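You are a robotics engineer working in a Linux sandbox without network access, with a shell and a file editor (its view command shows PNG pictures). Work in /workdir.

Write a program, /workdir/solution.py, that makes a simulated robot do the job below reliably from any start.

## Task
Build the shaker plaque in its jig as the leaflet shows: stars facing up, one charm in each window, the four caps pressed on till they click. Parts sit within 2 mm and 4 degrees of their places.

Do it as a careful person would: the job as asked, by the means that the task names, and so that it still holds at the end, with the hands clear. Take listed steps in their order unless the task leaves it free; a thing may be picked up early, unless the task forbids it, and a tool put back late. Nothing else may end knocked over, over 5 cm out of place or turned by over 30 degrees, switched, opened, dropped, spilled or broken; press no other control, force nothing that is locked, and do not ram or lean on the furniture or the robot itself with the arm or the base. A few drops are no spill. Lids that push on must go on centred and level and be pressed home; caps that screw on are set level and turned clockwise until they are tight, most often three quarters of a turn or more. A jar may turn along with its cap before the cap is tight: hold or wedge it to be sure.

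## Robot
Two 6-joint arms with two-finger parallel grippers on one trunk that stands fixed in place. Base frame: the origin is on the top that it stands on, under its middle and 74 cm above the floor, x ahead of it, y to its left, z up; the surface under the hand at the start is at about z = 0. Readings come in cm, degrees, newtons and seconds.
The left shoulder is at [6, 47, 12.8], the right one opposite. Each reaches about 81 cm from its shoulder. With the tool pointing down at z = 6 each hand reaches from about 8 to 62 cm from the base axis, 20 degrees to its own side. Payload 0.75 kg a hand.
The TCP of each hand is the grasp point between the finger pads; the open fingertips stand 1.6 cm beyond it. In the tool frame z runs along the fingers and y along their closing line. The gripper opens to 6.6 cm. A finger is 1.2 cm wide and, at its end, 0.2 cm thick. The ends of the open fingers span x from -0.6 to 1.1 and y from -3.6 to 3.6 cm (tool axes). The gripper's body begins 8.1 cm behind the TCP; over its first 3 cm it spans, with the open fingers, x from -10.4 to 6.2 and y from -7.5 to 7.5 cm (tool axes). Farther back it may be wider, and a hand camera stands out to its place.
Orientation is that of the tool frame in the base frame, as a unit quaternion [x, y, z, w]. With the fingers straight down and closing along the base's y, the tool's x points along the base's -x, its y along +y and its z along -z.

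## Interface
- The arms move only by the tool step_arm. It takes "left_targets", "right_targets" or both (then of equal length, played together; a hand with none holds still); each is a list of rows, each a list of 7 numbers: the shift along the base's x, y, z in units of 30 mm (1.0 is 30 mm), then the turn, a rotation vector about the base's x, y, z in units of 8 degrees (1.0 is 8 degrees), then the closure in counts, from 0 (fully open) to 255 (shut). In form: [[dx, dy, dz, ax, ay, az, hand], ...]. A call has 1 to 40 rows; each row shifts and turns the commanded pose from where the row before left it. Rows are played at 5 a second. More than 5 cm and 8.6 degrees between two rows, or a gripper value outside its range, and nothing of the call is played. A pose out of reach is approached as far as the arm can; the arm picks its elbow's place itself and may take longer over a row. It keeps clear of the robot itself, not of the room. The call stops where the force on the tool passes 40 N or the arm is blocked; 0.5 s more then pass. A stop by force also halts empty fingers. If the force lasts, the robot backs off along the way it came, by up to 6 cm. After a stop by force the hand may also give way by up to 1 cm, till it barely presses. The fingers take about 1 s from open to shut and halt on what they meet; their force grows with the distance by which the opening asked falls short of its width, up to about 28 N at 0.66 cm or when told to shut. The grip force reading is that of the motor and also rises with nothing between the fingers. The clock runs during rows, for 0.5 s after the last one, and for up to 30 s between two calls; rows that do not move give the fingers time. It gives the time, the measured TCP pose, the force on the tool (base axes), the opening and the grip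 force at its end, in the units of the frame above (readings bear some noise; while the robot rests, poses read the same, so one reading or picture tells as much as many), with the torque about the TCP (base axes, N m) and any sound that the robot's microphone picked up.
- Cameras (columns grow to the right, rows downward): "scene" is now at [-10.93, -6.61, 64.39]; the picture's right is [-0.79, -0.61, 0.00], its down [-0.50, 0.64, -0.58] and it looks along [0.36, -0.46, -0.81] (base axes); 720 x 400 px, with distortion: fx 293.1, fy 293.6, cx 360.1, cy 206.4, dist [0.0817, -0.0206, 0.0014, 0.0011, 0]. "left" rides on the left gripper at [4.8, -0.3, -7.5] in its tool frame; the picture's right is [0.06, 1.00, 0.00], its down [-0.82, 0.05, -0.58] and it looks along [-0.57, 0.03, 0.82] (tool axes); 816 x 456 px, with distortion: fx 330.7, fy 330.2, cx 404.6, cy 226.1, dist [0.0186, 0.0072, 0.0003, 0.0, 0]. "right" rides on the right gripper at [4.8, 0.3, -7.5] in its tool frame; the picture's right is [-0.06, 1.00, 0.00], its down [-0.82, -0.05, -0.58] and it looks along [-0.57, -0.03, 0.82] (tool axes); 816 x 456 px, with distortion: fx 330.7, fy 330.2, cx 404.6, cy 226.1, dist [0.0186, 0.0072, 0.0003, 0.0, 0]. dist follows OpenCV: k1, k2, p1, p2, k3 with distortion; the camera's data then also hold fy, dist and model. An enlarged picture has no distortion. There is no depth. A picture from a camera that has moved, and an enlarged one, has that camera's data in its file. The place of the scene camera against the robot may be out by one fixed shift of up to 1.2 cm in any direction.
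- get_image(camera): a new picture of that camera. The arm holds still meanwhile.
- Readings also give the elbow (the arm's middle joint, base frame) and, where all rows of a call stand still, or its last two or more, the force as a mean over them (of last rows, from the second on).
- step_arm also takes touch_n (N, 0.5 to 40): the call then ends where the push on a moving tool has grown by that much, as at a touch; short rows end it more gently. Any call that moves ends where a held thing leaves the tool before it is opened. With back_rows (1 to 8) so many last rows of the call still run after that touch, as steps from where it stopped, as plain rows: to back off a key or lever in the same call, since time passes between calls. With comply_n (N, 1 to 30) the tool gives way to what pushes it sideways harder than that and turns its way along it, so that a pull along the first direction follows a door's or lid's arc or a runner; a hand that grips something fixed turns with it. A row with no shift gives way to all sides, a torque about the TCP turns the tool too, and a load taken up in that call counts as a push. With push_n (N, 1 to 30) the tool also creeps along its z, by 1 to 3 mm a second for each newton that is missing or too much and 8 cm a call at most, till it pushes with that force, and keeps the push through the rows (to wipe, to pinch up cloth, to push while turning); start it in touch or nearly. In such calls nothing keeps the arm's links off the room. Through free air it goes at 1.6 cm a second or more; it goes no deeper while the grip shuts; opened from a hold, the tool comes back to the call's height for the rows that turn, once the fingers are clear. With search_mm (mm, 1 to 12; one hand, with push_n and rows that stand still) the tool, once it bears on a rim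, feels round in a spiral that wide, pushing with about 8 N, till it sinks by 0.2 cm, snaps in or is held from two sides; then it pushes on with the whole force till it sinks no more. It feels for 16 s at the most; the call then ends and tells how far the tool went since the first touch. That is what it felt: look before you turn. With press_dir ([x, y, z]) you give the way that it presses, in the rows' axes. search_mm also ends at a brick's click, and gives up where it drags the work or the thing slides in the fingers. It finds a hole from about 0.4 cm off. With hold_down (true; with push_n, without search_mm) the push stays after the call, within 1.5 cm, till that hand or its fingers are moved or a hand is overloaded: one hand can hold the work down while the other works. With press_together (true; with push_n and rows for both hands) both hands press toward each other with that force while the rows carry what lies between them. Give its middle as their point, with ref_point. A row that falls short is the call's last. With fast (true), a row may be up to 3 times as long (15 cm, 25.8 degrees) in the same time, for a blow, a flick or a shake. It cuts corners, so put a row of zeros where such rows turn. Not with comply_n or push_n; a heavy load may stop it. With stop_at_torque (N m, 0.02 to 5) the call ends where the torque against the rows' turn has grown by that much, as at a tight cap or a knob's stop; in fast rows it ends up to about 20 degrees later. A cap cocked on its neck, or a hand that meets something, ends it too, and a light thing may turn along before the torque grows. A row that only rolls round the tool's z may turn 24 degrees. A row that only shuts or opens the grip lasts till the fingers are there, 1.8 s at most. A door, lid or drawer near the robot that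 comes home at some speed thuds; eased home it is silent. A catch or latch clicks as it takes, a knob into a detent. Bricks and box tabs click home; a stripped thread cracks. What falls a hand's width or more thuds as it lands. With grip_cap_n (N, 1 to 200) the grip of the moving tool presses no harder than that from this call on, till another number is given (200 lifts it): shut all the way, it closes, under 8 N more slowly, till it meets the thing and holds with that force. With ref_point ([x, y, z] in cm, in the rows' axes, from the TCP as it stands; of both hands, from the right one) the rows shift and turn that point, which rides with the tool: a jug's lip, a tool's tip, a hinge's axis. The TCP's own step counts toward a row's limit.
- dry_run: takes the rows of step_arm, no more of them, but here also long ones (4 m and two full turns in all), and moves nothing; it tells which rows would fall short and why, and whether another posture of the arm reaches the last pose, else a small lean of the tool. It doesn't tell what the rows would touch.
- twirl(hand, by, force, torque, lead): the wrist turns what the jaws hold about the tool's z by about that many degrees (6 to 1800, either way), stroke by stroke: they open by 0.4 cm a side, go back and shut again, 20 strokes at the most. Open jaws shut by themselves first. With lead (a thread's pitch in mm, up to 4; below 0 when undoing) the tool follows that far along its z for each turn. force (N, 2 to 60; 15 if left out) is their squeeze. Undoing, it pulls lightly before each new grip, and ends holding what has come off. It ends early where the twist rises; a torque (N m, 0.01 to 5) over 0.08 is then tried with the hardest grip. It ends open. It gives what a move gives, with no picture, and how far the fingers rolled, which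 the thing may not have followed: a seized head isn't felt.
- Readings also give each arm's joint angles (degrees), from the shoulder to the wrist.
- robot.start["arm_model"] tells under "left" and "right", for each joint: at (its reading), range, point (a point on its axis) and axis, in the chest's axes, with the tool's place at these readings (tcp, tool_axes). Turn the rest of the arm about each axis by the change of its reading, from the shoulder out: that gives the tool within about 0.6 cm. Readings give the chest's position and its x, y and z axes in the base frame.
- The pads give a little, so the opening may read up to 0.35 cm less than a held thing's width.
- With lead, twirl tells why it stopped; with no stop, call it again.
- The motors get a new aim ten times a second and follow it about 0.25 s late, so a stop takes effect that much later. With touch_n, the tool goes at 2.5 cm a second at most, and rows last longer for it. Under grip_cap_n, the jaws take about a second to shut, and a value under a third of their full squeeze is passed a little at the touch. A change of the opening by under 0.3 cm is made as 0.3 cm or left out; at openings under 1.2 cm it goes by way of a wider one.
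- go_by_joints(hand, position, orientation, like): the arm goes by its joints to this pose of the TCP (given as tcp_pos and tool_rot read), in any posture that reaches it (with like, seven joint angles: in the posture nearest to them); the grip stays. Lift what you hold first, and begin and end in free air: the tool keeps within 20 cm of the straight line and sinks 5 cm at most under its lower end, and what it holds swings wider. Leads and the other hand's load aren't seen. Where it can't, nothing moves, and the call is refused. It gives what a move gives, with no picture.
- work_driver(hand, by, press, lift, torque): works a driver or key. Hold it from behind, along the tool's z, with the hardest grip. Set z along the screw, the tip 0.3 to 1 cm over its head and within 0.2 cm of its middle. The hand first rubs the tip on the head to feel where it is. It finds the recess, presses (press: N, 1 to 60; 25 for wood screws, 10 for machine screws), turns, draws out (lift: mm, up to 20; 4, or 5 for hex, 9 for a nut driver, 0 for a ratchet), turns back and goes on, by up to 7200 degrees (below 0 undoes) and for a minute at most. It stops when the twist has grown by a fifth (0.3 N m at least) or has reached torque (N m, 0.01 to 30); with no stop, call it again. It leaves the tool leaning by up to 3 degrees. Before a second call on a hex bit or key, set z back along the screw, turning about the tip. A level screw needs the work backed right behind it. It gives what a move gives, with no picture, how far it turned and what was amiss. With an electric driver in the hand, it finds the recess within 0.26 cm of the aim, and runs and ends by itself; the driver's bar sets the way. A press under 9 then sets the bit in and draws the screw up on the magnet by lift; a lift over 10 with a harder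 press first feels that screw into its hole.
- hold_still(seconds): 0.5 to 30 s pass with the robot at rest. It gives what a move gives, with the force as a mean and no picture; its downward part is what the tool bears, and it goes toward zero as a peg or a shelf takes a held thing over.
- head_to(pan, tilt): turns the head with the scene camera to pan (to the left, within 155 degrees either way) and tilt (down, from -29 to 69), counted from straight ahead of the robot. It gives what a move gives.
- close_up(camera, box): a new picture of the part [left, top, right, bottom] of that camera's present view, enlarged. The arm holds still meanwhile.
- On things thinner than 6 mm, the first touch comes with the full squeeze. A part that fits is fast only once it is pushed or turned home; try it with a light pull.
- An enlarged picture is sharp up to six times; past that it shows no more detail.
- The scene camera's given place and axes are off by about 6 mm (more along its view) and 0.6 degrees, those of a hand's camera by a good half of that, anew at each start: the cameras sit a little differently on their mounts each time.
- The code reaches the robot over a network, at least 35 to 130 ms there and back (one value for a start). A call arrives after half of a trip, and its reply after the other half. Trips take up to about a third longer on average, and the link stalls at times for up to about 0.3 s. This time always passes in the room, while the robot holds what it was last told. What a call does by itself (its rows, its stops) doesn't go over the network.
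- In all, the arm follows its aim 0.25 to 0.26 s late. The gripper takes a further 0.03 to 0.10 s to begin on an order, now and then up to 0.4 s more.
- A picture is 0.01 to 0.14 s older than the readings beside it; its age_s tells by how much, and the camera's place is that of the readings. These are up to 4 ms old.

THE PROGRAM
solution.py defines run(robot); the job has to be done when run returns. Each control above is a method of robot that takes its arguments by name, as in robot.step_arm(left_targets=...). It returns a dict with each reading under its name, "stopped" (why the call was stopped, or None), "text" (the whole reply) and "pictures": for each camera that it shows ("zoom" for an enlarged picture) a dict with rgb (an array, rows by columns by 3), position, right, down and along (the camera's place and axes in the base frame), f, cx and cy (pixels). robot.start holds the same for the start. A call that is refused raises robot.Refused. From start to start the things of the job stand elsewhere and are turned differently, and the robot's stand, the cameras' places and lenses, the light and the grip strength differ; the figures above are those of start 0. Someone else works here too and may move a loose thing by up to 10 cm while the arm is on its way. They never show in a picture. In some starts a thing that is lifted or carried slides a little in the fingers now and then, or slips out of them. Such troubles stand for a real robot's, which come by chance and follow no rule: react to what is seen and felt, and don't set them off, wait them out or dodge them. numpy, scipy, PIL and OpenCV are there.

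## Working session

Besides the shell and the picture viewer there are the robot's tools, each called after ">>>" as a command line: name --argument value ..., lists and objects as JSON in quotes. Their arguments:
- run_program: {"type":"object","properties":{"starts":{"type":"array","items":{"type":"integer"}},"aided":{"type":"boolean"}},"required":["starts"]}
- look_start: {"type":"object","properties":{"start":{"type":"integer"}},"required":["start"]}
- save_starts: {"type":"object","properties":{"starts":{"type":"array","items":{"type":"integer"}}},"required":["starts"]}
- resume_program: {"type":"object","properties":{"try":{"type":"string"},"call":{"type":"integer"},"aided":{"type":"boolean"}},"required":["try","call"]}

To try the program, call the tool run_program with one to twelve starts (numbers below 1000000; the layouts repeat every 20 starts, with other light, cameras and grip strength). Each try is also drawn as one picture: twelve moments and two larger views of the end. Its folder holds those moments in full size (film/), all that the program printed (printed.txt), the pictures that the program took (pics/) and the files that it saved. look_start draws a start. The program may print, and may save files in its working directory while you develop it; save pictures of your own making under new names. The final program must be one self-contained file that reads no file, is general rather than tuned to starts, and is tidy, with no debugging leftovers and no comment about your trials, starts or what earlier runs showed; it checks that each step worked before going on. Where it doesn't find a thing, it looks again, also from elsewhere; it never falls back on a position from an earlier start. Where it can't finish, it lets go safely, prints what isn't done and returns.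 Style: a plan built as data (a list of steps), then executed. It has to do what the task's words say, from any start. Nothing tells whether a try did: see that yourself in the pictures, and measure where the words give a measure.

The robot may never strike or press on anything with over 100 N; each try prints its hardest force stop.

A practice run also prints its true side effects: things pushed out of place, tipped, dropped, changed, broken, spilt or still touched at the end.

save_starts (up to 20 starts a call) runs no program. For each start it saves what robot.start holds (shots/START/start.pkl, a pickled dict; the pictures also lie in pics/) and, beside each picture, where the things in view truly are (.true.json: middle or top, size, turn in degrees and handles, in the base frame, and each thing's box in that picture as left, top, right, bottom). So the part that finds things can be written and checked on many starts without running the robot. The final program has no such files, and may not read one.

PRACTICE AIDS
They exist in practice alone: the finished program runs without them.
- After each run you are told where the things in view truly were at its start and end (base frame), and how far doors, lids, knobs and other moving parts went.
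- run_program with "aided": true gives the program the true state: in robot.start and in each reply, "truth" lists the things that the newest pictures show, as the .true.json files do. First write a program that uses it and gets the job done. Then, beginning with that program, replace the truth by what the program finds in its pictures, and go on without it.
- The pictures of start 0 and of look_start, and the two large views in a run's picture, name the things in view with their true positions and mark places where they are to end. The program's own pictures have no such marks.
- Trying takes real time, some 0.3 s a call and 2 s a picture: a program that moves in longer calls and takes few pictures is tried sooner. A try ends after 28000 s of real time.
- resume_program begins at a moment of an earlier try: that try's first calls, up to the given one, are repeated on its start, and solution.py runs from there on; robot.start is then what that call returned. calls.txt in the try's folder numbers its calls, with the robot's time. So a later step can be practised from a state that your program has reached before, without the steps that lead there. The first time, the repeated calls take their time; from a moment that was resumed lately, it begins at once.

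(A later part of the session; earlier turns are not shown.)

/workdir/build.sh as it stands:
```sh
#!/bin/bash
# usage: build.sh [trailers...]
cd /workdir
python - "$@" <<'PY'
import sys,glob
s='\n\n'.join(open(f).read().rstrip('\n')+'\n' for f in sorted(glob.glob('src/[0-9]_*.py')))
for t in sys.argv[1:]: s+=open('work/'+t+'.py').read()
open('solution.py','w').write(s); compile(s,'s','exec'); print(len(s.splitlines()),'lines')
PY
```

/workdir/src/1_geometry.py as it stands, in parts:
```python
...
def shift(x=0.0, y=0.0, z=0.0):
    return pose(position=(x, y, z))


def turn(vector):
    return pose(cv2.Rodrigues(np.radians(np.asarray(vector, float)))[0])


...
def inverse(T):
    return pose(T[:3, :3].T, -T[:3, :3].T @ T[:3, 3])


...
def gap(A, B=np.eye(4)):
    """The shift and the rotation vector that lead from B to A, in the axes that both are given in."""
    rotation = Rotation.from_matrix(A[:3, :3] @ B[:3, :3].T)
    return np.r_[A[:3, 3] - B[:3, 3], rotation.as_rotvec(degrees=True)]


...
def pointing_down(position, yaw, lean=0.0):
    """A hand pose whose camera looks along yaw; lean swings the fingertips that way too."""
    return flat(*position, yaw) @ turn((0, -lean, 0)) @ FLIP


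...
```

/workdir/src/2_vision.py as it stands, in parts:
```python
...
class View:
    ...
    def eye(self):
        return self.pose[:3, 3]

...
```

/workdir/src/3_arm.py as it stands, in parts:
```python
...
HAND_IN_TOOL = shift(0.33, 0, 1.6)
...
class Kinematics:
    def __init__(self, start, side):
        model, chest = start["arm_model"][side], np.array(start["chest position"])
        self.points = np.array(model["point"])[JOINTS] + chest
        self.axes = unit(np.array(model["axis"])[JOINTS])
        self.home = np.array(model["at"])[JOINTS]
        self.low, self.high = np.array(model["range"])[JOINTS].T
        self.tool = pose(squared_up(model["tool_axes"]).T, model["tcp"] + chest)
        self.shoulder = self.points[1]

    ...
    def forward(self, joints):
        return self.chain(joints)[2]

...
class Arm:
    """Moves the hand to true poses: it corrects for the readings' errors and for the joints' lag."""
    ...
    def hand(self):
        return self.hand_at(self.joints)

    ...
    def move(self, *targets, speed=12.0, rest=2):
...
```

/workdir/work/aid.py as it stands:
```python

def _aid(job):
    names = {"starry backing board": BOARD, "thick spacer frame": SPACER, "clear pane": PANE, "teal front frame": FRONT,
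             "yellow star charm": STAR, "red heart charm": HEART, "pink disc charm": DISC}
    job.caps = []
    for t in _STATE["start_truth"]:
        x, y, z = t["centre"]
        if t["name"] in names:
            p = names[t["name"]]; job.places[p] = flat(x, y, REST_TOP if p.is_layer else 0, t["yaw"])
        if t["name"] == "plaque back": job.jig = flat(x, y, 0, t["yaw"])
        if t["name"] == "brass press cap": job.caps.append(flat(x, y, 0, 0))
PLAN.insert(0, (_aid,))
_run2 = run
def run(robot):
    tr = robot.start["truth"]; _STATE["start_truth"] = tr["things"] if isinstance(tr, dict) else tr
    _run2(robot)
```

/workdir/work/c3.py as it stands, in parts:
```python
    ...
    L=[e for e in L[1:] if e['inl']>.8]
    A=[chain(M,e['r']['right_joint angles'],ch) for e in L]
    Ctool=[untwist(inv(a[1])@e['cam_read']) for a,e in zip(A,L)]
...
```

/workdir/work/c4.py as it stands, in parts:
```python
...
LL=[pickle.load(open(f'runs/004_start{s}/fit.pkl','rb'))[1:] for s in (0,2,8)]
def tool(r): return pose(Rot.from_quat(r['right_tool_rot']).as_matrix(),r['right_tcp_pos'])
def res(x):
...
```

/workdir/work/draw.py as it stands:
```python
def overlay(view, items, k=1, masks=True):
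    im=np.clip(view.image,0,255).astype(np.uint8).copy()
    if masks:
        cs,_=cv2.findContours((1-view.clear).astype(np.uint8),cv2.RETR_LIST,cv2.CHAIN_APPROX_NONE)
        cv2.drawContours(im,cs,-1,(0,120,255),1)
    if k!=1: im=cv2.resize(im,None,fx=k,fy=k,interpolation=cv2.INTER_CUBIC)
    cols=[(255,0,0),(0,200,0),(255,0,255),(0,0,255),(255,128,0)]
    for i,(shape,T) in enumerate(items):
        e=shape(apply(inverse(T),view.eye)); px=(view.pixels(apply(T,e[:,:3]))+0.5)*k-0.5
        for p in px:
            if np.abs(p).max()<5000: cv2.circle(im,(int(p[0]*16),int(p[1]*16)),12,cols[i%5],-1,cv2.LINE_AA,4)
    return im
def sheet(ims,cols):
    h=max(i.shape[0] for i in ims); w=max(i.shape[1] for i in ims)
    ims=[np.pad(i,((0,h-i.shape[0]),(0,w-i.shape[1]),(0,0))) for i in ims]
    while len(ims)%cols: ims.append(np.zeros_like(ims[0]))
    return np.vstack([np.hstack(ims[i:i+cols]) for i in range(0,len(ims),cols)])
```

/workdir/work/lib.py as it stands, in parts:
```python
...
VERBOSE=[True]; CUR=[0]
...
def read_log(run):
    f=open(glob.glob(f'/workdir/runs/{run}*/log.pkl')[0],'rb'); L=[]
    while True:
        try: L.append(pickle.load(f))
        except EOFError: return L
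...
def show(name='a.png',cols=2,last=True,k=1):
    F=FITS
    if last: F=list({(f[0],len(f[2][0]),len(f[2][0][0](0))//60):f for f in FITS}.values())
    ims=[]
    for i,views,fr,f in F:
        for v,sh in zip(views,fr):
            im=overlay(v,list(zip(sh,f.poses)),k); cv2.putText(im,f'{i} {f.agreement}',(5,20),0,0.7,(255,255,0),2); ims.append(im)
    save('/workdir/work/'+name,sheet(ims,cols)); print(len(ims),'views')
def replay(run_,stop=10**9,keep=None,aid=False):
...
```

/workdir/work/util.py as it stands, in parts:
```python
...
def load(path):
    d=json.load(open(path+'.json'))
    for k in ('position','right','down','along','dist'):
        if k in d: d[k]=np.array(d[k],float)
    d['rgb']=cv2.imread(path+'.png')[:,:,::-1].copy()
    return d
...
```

>>> run_program --starts '[0]' --aided true

```text
start 0: the program crashed; ended at 156 s after 80 calls; force stops 0; side effects: none; picture: runs/008_start0/film.png
truly, at the start (base frame, cm): starry backing board middle [38.2, -23.7, 1.6], turned -93.0 degrees; thick spacer frame middle [20.9, -43.7, 1.9], turned -90.0 degrees; clear pane middle [30.2, -43.4, 1.6], turned -95.0 degrees; teal front frame middle [39.2, -43.5, 1.6], turned -86.0 degrees; yellow star charm middle [44.6, -19.6, 0.5], turned -59.0 degrees; red heart charm middle [18.5, -8.8, 0.5], turned -78.0 degrees; pink disc charm middle [35.9, -10.8, 0.5], turned 73.0 degrees; brass press cap middle [40.2, -12.4, 0.7], turned -60.0 degrees; brass press cap middle [19.6, -29.6, 0.7], turned 78.0 degrees; brass press cap middle [34.1, -6.2, 0.7], turned 103.0 degrees; brass press cap middle [26.2, -1.0, 0.7], turned 68.0 degrees; keeper bar middle [38.9, 49.8, 0.5], turned -90.0 degrees; washi stand leaflet middle [58.3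, 29.8, 13.3], turned -90.0 degrees; iron stand base middle [28.9, 29.8, 5.1], turned -90.0 degrees; wooden spindle middle [39.9, 20.8, 3.7], turned 90.0 degrees; plaque back middle [27.9, -23.2, 2.8], turned -90.0 degrees
truly, at the end (base frame, cm): starry backing board middle [27.9, -23.2, 2.2], turned -90.0 degrees; thick spacer frame middle [20.9, -43.7, 1.9], turned -90.0 degrees; clear pane middle [30.2, -43.4, 1.6], turned -95.0 degrees; teal front frame middle [39.2, -43.5, 1.6], turned -86.0 degrees; yellow star charm middle [44.6, -19.6, 0.5], turned -59.0 degrees; red heart charm middle [18.5, -8.8, 0.5], turned -78.0 degrees; pink disc charm middle [35.9, -10.8, 0.5], turned 73.0 degrees; brass press cap middle [40.2, -12.4, 0.7], turned -60.0 degrees; brass press cap middle [19.6, -29.6, 0.7], turned 78.0 degrees; brass press cap middle [34.1, -6.2, 0.7], turned 103.0 degrees; brass press cap middle [26.2, -1.0, 0.7], turned 68.0 degrees; plaque back middle [28.0, -23.2, 2.8], turned -90.0 degrees; keeper bar middle [38.9, 49.8, 0.5], turned -90.0 degrees; washi stand leaflet middle [58.3, 29.8, 13.3], turned -90.0 degrees; iron stand base middle [28.9, 29.8, 5.1], turned -90.0 degrees; wooden spindle middle [39.9, 20.8, 3.7], turned 90.0 degrees
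Traceback (most recent call last):
  File "solution.py", line 979, in run
    _run2(robot)
    ~~~~~^^^^^^^
  File "solution.py", line 961, in run
    _run(_Spy(robot))
    ~~~~^^^^^^^^^^^^^
  File "solution.py", line 929, in run
    step(job, *arguments)
    ~~~~^^^^^^^^^^^^^^^^^
  File "solution.py", line 905, in lay
    off = arm.settle(arm.over(entry, 0.45), 0.06, 7)
  File "solution.py", line 719, in settle
    stopped = self.play([joints + self.lag - RUN_UP * share for share in shares])
  File "solution.py", line 673, in play
    self.read(self.robot.step_arm(**{self.side + "_targets": rows[first:first + 40]}, **options))
              ~~~~~~~~~~~~~~~~~~~^^^^^^^^^^^^^^^^^^^^^^^^^^^^^^^^^^^^^^^^^^^^^^^^^^^^^^^^^^^^^^^
  File "solution.py", line 949, in call
    r = getattr(s._r, name)(**k)
Refused: row 1 steps farther than a row can; nothing moved
```

```bash
cd /workdir && cat runs/008_start0/notes.txt | head -50
```

```text
2 5s calib 0 [0.98 0.94] [-0.84  1.45  0.5   3.52  1.47 -1.88] [ 0.01 -0.02 -0.01] 1.00
4 7s calib 1 [0.96 0.95] [-0.1   0.    0.    0.11  0.03  0.01] [ 0.01 -0.    0.01] 1.00
6 10s calib 2 [0.86 0.97] [-0.06  0.09 -0.05  0.41 -0.04  0.13] [0.01 0.   0.04] 1.00
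8 14s calib 3 [0.97 0.96] [-0.11 -0.1  -0.01 -0.12  0.41 -0.04] [-0.   -0.01 -0.  ] 1.00
10 17s calib 4 [0.9  0.96] [-0.01 -0.02 -0.04 -0.09  0.13 -0.02] [ 0.02 -0.   -0.  ] 1.00
12 21s calib 5 [0.92 0.98] [ 0.01 -0.05 -0.04 -0.19  0.07 -0.06] [-0.   -0.01  0.07] 1.00
14 26s calib 6 [0.98 0.95] [-0.   -0.04 -0.02  0.1   0.11  0.05] [-0.   -0.01 -0.01] 1.00
16 32s calib 7 [0.92 0.97] [-0.02 -0.02  0.01  0.17 -0.28  0.01] [ 0.    0.02 -0.11] 1.00
16 32s errors [ 0.46  0.29 -0.14 -0.19 -0.6   0.04  1.14  0.42 -0.01 -3.21  1.25 -0.4  -0.27  0.05 -0.13 -0.02 -0.21  0.3 ]
20 36s posts [0.92 0.87] [-0.01 -0.02  0.02 -0.17  0.    0.05  0.03  0.01 -0.05]
22 40s measure starry board 0.91 [0.85] [ 0.03 -0.02 -0.07  0.02 -0.02 -0.31] [ 38.18 -23.72   1.33] 86.69
29 57s at grip 0.07 [-0.09  0.03  0.01  0.28  0.09 -0.16]
30 59s shut 4.89 27.30 [-0.1   0.03 -0.01  0.28  0.09 -0.16]
34 65s in hand starry board [0.94] [ 0.06  0.09  0.01  0.15 -0.67 -0.03] [0.02 0.01 0.02 0.15 0.15 0.05]
37 74s entered 0.06 [-0.08 -0.   -0.14 -0.26  0.21  0.17] [0.2 0.2 0.5]
39 74s in hand starry board [0.93] [-0.01  0.    0.01  0.04  0.05  0.03] [0.02 0.01 0.02 0.15 0.15 0.05]
40 76s down [ 0.    0.09  0.42 -0.16  0.16  0.21] [0.4 1.2 1.8]
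42 76s in hand starry board [0.89] [-0.01  0.    0.02 -0.04  0.19 -0.05] [0.02 0.   0.01 0.17 0.15 0.05]
48 83s posts [0.96 0.71] [-0.02 -0.02  0.03 -0.1  -0.01  0.01  0.05  0.05 -0.17]
50 87s measure spacer frame 0.32 [0.98] [ 0.08 -0.07 -0.15 -0.01 -0.06 -0.06] [ 20.92 -43.67   1.25] 89.94
73 144s at grip 2.21 [-0.74 -3.48  5.95 -4.45  2.72  0.15]
74 147s shut 0.00 22.00 [-0.73 -3.57  5.97 -4.61  2.72  0.14]
78 152s in hand spacer frame [0.27] [ 0.06 -0.06  0.01  0.35 -0.26 -0.13] [0.03 0.02 0.05 1.14 0.41 0.13]
79 156s Traceback (most recent call last):
  File "solution.py", line 961, in run
    _run(_Spy(robot))
    ~~~~^^^^^^^^^^^^^
  File "solution.py", line 929, in run
    step(job, *arguments)
    ~~~~^^^^^^^^^^^^^^^^^
  File "solution.py", line 905, in lay
    off = arm.settle(arm.over(entry, 0.45), 0.06, 7)
  File "solution.py", line 719, in settle
    stopped = self.play([joints + self.lag - RUN_UP * share for share in shares])
  File "solution.py", line 673, in play
    self.read(self.robot.step_arm(**{self.side + "_targets": rows[first:first + 40]}, **options))
              ~~~~~~~~~~~~~~~~~~~^^^^^^^^^^^^^^^^^^^^^^^^^^^^^^^^^^^^^^^^^^^^^^^^^^^^^^^^^^^^^^^
  File "solution.py", line 949, in call
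    r = getattr(s._r, name)(**k)
    return self._answer()
           ~~~~~~~~~~~~^^
Refused: row 1 steps farther than a row can; nothing moved
```

```bash
cd /workdir/work && cat > t2.py <<'EOF'
from lib import *
L=read_log('008')
for i in (40,50,51,52,53,54,55,56,57,58):
    n,k,r=L[i]
    print(i,n,len(k.get('right_targets',[])),r.get('right_tcp_pos'),r.get('right_joint angles'),r.get('right_ft_force'),r.get('stopped'))
print(L[55][2]['text']); print(L[55][2].keys())
print(L[0][2]['arm_model']['right']['range'])
for i,(n,k,r) in enumerate(L):
    if r.get('truth'):
        tr=r['truth']; tr=tr['things'] if isinstance(tr,dict) else tr
        for t in tr:
            if 'starry' in t['name'] and 38<i<50: print(i,t)
VERBOSE[0]=False
replay('008',48,keep=(34,42,48),aid=True); show(cols=2)
EOF
python t2.py
```

```text
40 step_arm 9 [27.55, -22.53, 3.87] [46.9, 5.0, 0.0, 122.6, 3.6, 51.6, -41.9] [0.4, 1.2, 1.8] None
50 get_image 0 None None None None
51 step_arm 6 [20.9, -44.88, 8.56] [3.9, -36.5, 0.0, 150.0, 3.5, 65.0, -84.8] [-0.5, 0.0, 0.3] None
52 step_arm 4 [20.88, -44.88, 8.53] [3.9, -36.4, 0.0, 150.0, 3.5, 65.0, -84.8] [-0.1, 0.0, 1.1] None
53 step_arm 3 [20.88, -44.88, 8.53] [3.9, -36.4, 0.0, 150.0, 3.5, 65.0, -84.8] [0.3, -0.2, 0.4] None
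54 step_arm 13 [20.88, -44.88, 8.48] [3.9, -36.3, 0.0, 150.0, 3.5, 64.9, -84.8] [-0.1, 1.1, 1.6] None
55 step_arm 13 [20.87, -44.88, 8.47] [3.9, -36.3, 0.0, 150.1, 3.5, 64.9, -84.8] [-0.2, 0.6, 0.9] None
56 step_arm 13 [20.87, -44.88, 8.46] [3.9, -36.3, 0.0, 150.1, 3.5, 64.9, -84.8] [-0.1, -0.1, 1.7] None
57 step_arm 13 [20.86, -44.89, 8.45] [3.9, -36.3, 0.0, 150.1, 3.5, 64.9, -84.8] [0.1, 0.1, 1.1] None
58 step_arm 13 [20.86, -44.89, 8.44] [3.9, -36.3, 0.0, 150.1, 3.5, 64.9, -84.8] [0.2, 0.7, 1.4] None
time_s: 92.7
left_tcp_pos: [39.58, 46.98, 20.35]
left_tool_rot: [0.002, 1.0, 0.001, -0.008]
left_ft_force: [-0.2, -0.3, 0.7]
left_wrist_torque: [0.02, -0.02, 0.03]
left_gripper_width: 6.6
left_grasp_force: 0.0
left_joint angles: [0.1, -3.7, 0.0, 99.0, -0.1, 85.6, -0.2]
left_elbow: [10.0, 47.01, 43.1]
right_tcp_pos: [20.87, -44.88, 8.47]
right_tool_rot: [-0.69, 0.723, 0.014, 0.027]
right_ft_force: [-0.2, 0.6, 0.9]
right_wrist_torque: [0.03, 0.09, -0.01]
right_gripper_width: 6.6
right_grasp_force: 0.0
right_joint angles: [3.9, -36.3, 0.0, 150.1, 3.5, 64.9, -84.8]
right_elbow: [-6.9, -47.91, 40.51]
right hand out of reach, approached as far as the arm can: row 1 (row 1: the arm would meet the robot's body; short by 3.9 cm and 2.0 degrees)
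right joints allow a turn about the tool's z of: [0.0, 0.0]
chest position: [-0.0, -0.01, 12.79]
chest axes: [[1.0, 0.0, 0.0], [0.0, 1.0, 0.0], [0.0, 0.0, 1.0]]
head pan, tilt: [-52.5, 54.4]
dict_keys(['stopped', 'text', 'time_s', 'left_tcp_pos', 'left_tool_rot', 'left_ft_force', 'left_wrist_torque', 'left_gripper_width', 'left_grasp_force', 'left_joint angles', 'left_elbow', 'right_tcp_pos', 'right_tool_rot', 'right_ft_force', 'right_wrist_torque', 'right_gripper_width', 'right_grasp_force', 'right_joint angles', 'right_elbow', 'right hand out of reach, approached as far as the arm can', "right joints allow a turn about the tool's z of", 'chest position', 'chest axes', 'head pan, tilt', 'truth', 'pictures'])
[[-175.0, 175.0], [-104.0, 70.0], [0.0, 0.0], [2.0, 178.0], [-175.0, 175.0], [-105.0, 126.0], [-175.0, 175.0]]
39 {'name': 'starry backing board', 'centre': [27.8, -23.2, 4.7], 'size': [16.0, 5.0, 0.3], 'yaw': -90.0, 'tilt': 0, 'foot_top_z': [4.5, 4.9]}
40 {'name': 'starry backing board', 'centre': [27.9, -23.2, 2.5], 'size': [16.0, 5.0, 0.3], 'yaw': -90.0, 'tilt': 0, 'foot_top_z': [2.3, 2.7]}
41 {'name': 'starry backing board', 'centre': [27.9, -23.2, 2.5], 'size': [16.0, 5.0, 0.3], 'yaw': -90.0, 'tilt': 0, 'foot_top_z': [2.3, 2.7]}
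42 {'name': 'starry backing board', 'centre': [27.9, -23.2, 2.5], 'size': [16.0, 5.0, 0.3], 'yaw': -90.0, 'tilt': 0, 'foot_top_z': [2.3, 2.7]}
43 {'name': 'starry backing board', 'centre': [27.9, -23.2, 2.2], 'size': [16.0, 5.0, 0.3], 'yaw': -90.0, 'tilt': 0, 'foot_top_z': [2.0, 2.3]}
44 {'name': 'starry backing board', 'centre': [27.9, -23.2, 2.2], 'size': [16.0, 5.0, 0.3], 'yaw': -90.0, 'tilt': 0, 'foot_top_z': [2.0, 2.3]}
45 {'name': 'starry backing board', 'centre': [27.9, -23.2, 2.2], 'size': [16.0, 5.0, 0.3], 'yaw': -90.0, 'tilt': 0, 'foot_top_z': [2.0, 2.3]}
46 {'name': 'starry backing board', 'centre': [27.9, -23.2, 2.2], 'size': [16.0, 5.0, 0.3], 'yaw': -90.0, 'tilt': 0, 'foot_top_z': [2.0, 2.3]}
47 {'name': 'starry backing board', 'centre': [27.9, -23.2, 2.2], 'size': [16.0, 5.0, 0.3], 'yaw': -90.0, 'tilt': 0, 'foot_top_z': [2.0, 2.3]}
48 {'name': 'starry backing board', 'centre': [27.9, -23.2, 2.2], 'size': [16.0, 5.0, 0.3], 'yaw': -90.0, 'tilt': 0, 'foot_top_z': [2.0, 2.3]}
49 {'name': 'starry backing board', 'centre': [27.9, -23.2, 2.2], 'size': [16.0, 5.0, 0.3], 'yaw': -90.0, 'tilt': 0, 'foot_top_z': [2.0, 2.3]}
7 views
```

View /workdir/work/a.png

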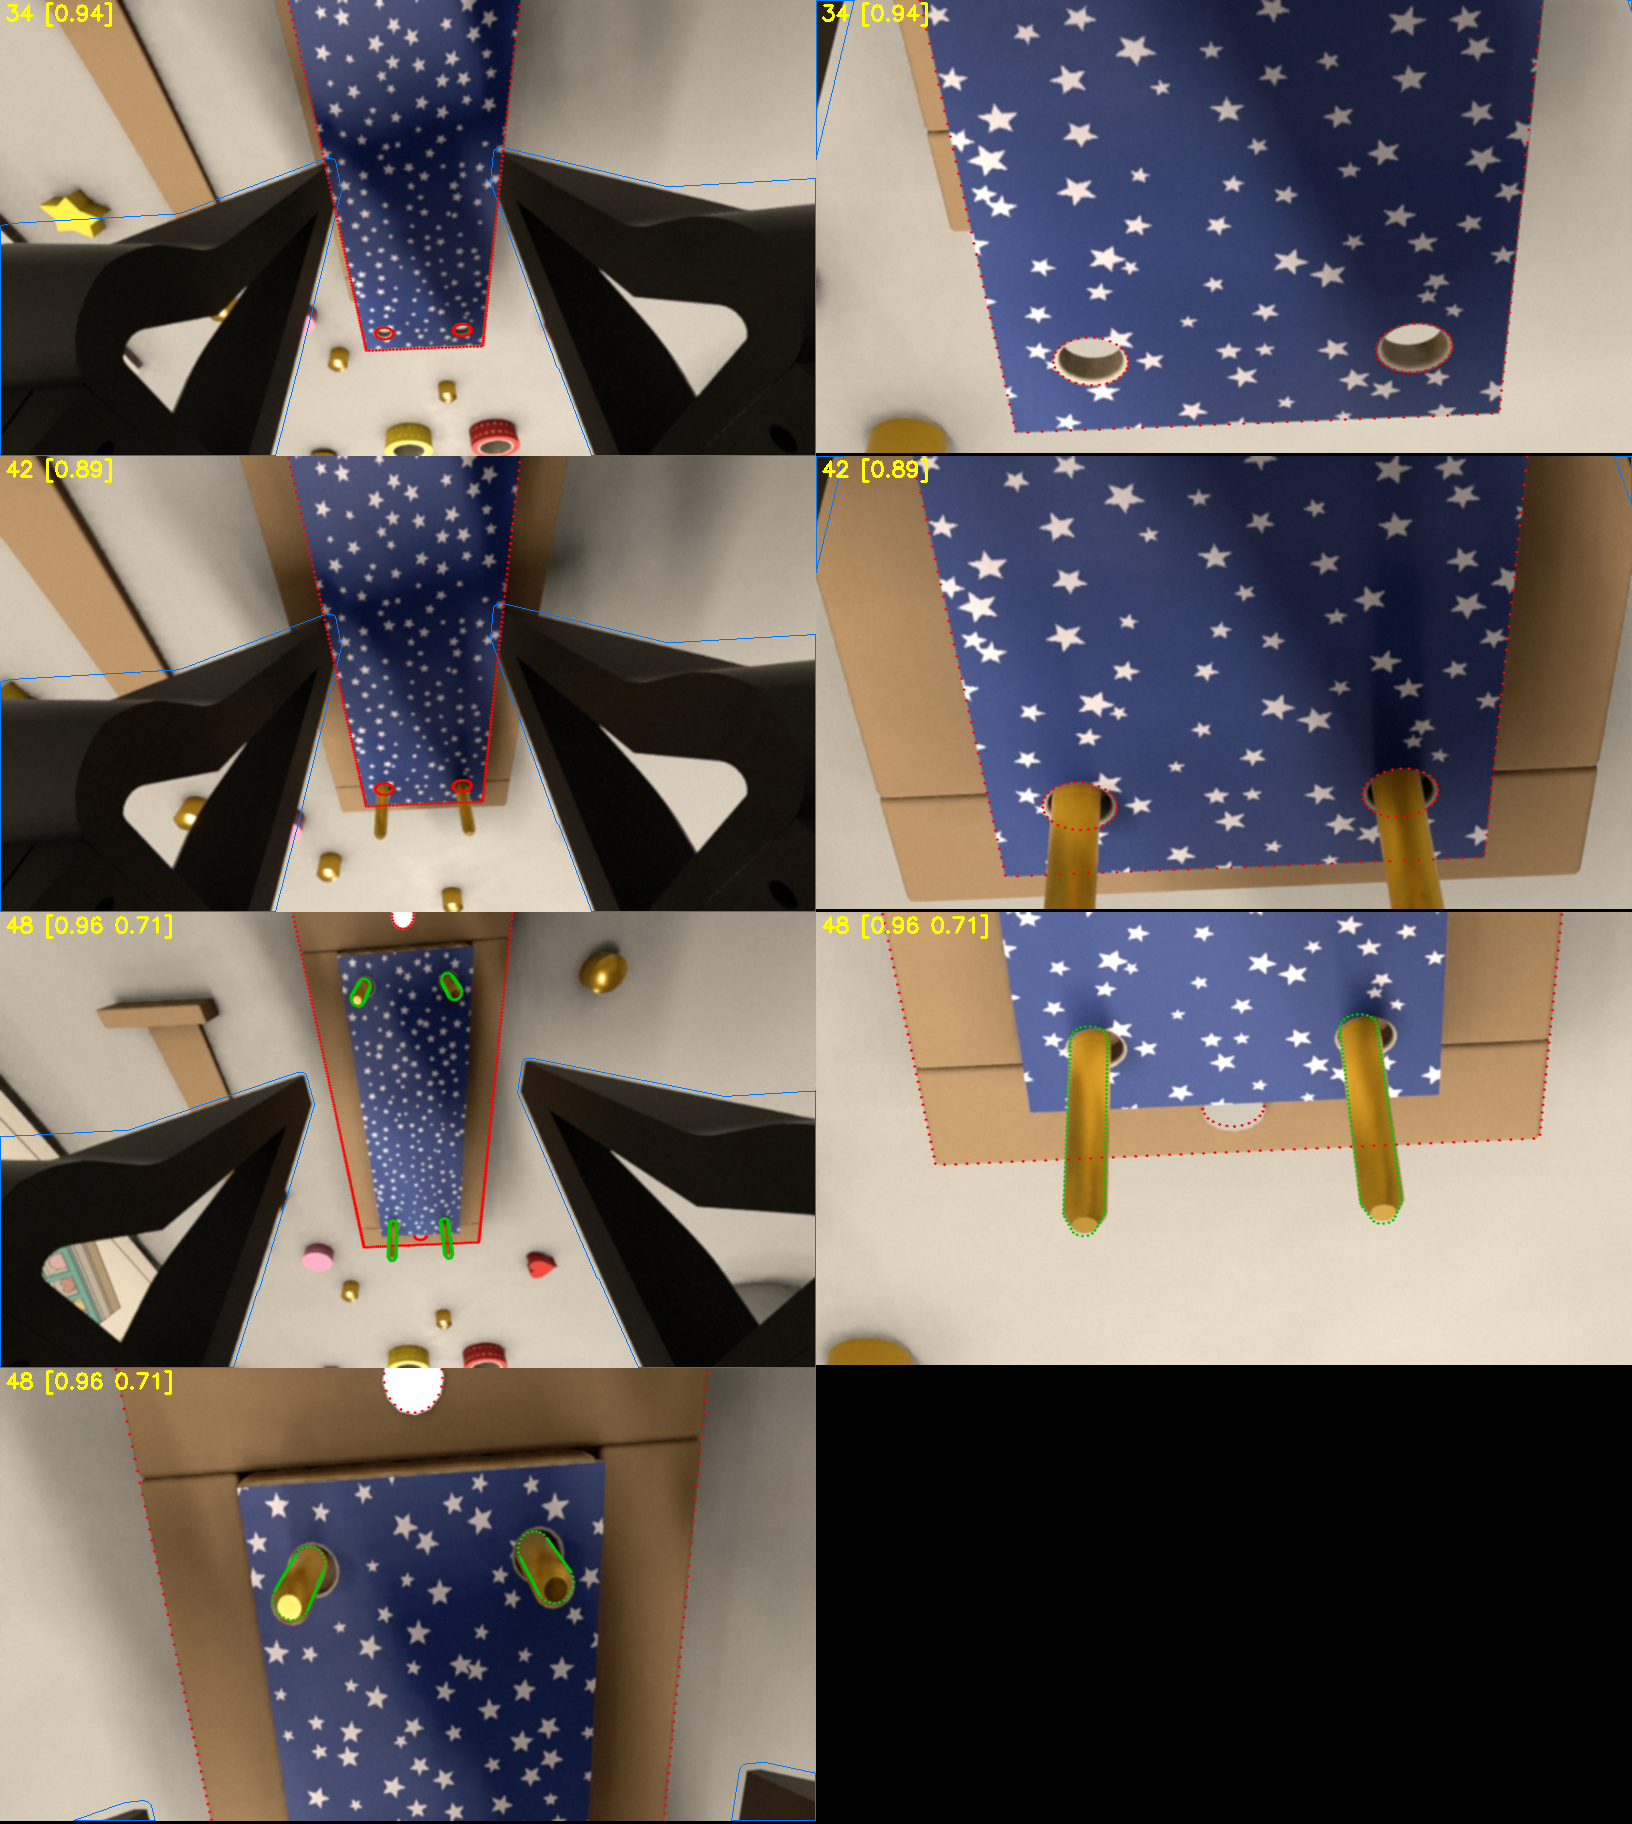

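```bash
cd /workdir && cat > work/probe.py <<'EOF'

def run(robot):
    arm=Arm(robot,"right"); out=open("notes.txt","w")
    arm.move(pointing_down((28,-42,12),45))
    def dry(hand,show=False):
        tools=[arm.kinematics.forward(arm.aim),shift(z=10)@hand@inverse(HAND_IN_TOOL),hand@inverse(HAND_IN_TOOL)]
        rows=[[float(v) for v in np.r_[gap(b,a)/(3,3,3,8,8,8),0]] for a,b in zip(tools,tools[1:])]
        r=robot.dry_run(right_targets=rows)
        if show: print(r.keys(),r["text"],file=out)
        return r["text"]
    a=dry(pointing_down((30,-44,1.7),90),True); dry(pointing_down((20.9,-44,1.7),90),True)
    def least(y,yaw,z=1.7,extra=np.eye(4)):
        lo,hi=12,28
        for i in range(6):
            m=(lo+hi)/2
            if "short by" in dry(shift(m,y,z)@extra@pointing_down((0,0,0),yaw)): lo=m
            else: hi=m
        return hi
    for yaw in (90,-90,82,98,0,45,135):
        print("yaw",yaw,[(y,least(y,yaw)) for y in (-48,-44,-41,-38,-35)],file=out,flush=True)
    for roll in (5,10,15):
        print("roll",roll,least(-44,90,extra=turn((0,roll,0))),"yaw0",least(-44,0,extra=turn((0,roll,0))),file=out,flush=True)
    for p in (-30,-15,15,30):
        print("pitch",p,least(-44,90,extra=turn((p,0,0))),least(-44,-90,extra=turn((p,0,0))),file=out,flush=True)
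EOF
./build.sh probe; python - <<'EOF'
import json,glob
for n in range(20):
    t=json.load(open(glob.glob(f'/workdir/shots/{n}/pics/*scene.true.json')[0]))['things']
    print(n,[(x['centre'][:2],x['yaw']) for x in t if 'spacer' in x['name']], end=' | ')
EOF
```

```text
953 lines
0 [([20.9, -43.7], -90.0)] | 1 [([20.9, -43.7], -90.0)] | 2 [([20.9, -43.8], -90.0)] | 3 [([20.9, -43.8], -90.0)] | 4 [([20.9, -43.7], -90.0)] | 5 [([20.9, -43.8], -90.0)] | 6 [([20.9, -43.7], -90.0)] | 7 [([20.9, -43.8], -90.0)] | 8 [([25.9, -43.8], -90.0)] | 9 [([20.9, -43.7], -90.0)] | 10 [([20.9, -43.7], -90.0)] | 11 [([20.9, -43.7], -90.0)] | 12 [([25.9, -43.8], -90.0)] | 13 [([20.9, -43.7], -90.0)] | 14 [([20.9, -43.7], -90.0)] | 15 [([20.9, -43.7], -90.0)] | 16 [([20.9, -43.7], -90.0)] | 17 [([25.9, -43.8], -90.0)] | 18 [([20.9, -43.7], -90.0)] | 19 [([20.9, -43.8], -90.0)] | 
```

>>> run_program --starts '[0]'

```text
start 0: the program ran to its end; ended at 32 s after 297 calls; force stops 0; side effects: none; picture: runs/009_start0/film.png
truly, at the start (base frame, cm): starry backing board middle [38.2, -23.7, 1.6], turned -93.0 degrees; thick spacer frame middle [20.9, -43.7, 1.9], turned -90.0 degrees; clear pane middle [30.2, -43.4, 1.6], turned -95.0 degrees; teal front frame middle [39.2, -43.5, 1.6], turned -86.0 degrees; yellow star charm middle [44.6, -19.6, 0.5], turned -59.0 degrees; red heart charm middle [18.5, -8.8, 0.5], turned -78.0 degrees; pink disc charm middle [35.9, -10.8, 0.5], turned 73.0 degrees; brass press cap middle [40.2, -12.4, 0.7], turned -60.0 degrees; brass press cap middle [19.6, -29.6, 0.7], turned 78.0 degrees; brass press cap middle [34.1, -6.2, 0.7], turned 103.0 degrees; brass press cap middle [26.2, -1.0, 0.7], turned 68.0 degrees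; keeper bar middle [38.9, 49.8, 0.5], turned -90.0 degrees; washi stand leaflet middle [58.3, 29.8, 13.3], turned -90.0 degrees; iron stand base middle [28.9, 29.8, 5.1], turned -90.0 degrees; wooden spindle middle [39.9, 20.8, 3.7], turned 90.0 degrees; plaque back middle [27.9, -23.2, 2.8], turned -90.0 degrees
truly, at the end (base frame, cm): starry backing board middle [38.2, -23.7, 1.6], turned -93.0 degrees; thick spacer frame middle [20.9, -43.7, 1.9], turned -90.0 degrees; clear pane middle [30.2, -43.4, 1.6], turned -95.0 degrees; teal front frame middle [39.2, -43.5, 1.6], turned -86.0 degrees; yellow star charm middle [44.6, -19.6, 0.5], turned -59.0 degrees; red heart charm middle [18.5, -8.8, 0.5], turned -78.0 degrees; pink disc charm middle [35.9, -10.8, 0.5], turned 73.0 degrees; brass press cap middle [40.2, -12.4, 0.7], turned -60.0 degrees; brass press cap middle [19.6, -29.6, 0.7], turned 78.0 degrees; brass press cap middle [34.1, -6.2, 0.7], turned 103.0 degrees; brass press cap middle [26.2, -1.0, 0.7], turned 68.0 degrees; keeper bar middle [38.9, 49.8, 0.5], turned -90.0 degrees; plaque back middle [27.9, -23.2, 2.8], turned -90.0 degrees; washi stand leaflet middle [58.3, 29.8, 13.3], turned -90.0 degrees; iron stand base middle [28.9, 29.8, 5.1], turned -90.0 degrees; wooden spindle middle [39.9, 20.8, 3.7], turned 90.0 degrees
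```

```bash
cd /workdir && cat runs/009_start0/notes.txt
```

```text
dict_keys(['stopped', 'text', 'every row is in reach', 'pictures']) every row is in reach
dict_keys(['stopped', 'text', 'right hand would fall short', 'pictures']) right hand would fall short: row 2 (row 2: the arm would meet the robot's body; short by 5.6 cm and 0.0 degrees; no clear posture reaches the last pose from here)
yaw 90 [(-48, 23.25), (-44, 23.0), (-41, 23.0), (-38, 21.75), (-35, 17.25)]
yaw -90 [(-48, 23.25), (-44, 23.0), (-41, 23.0), (-38, 22.25), (-35, 19.0)]
yaw 82 [(-48, 23.5), (-44, 23.25), (-41, 23.25), (-38, 21.5), (-35, 13.75)]
yaw 98 [(-48, 23.25), (-44, 23.0), (-41, 22.75), (-38, 22.0), (-35, 19.0)]
yaw 0 [(-48, 19.5), (-44, 19.75), (-41, 19.5), (-38, 19.5), (-35, 18.5)]
yaw 45 [(-48, 23.0), (-44, 22.5), (-41, 20.0), (-38, 15.75), (-35, 14.25)]
yaw 135 [(-48, 23.5), (-44, 23.0), (-41, 23.25), (-38, 22.0), (-35, 19.0)]
roll 5 22.5 yaw0 19.25
roll 10 22.0 yaw0 18.5
roll 15 21.25 yaw0 18.0
pitch -30 23.0 23.0
pitch -15 23.0 23.0
pitch 15 23.25 23.25
pitch 30 23.5 23.5
```

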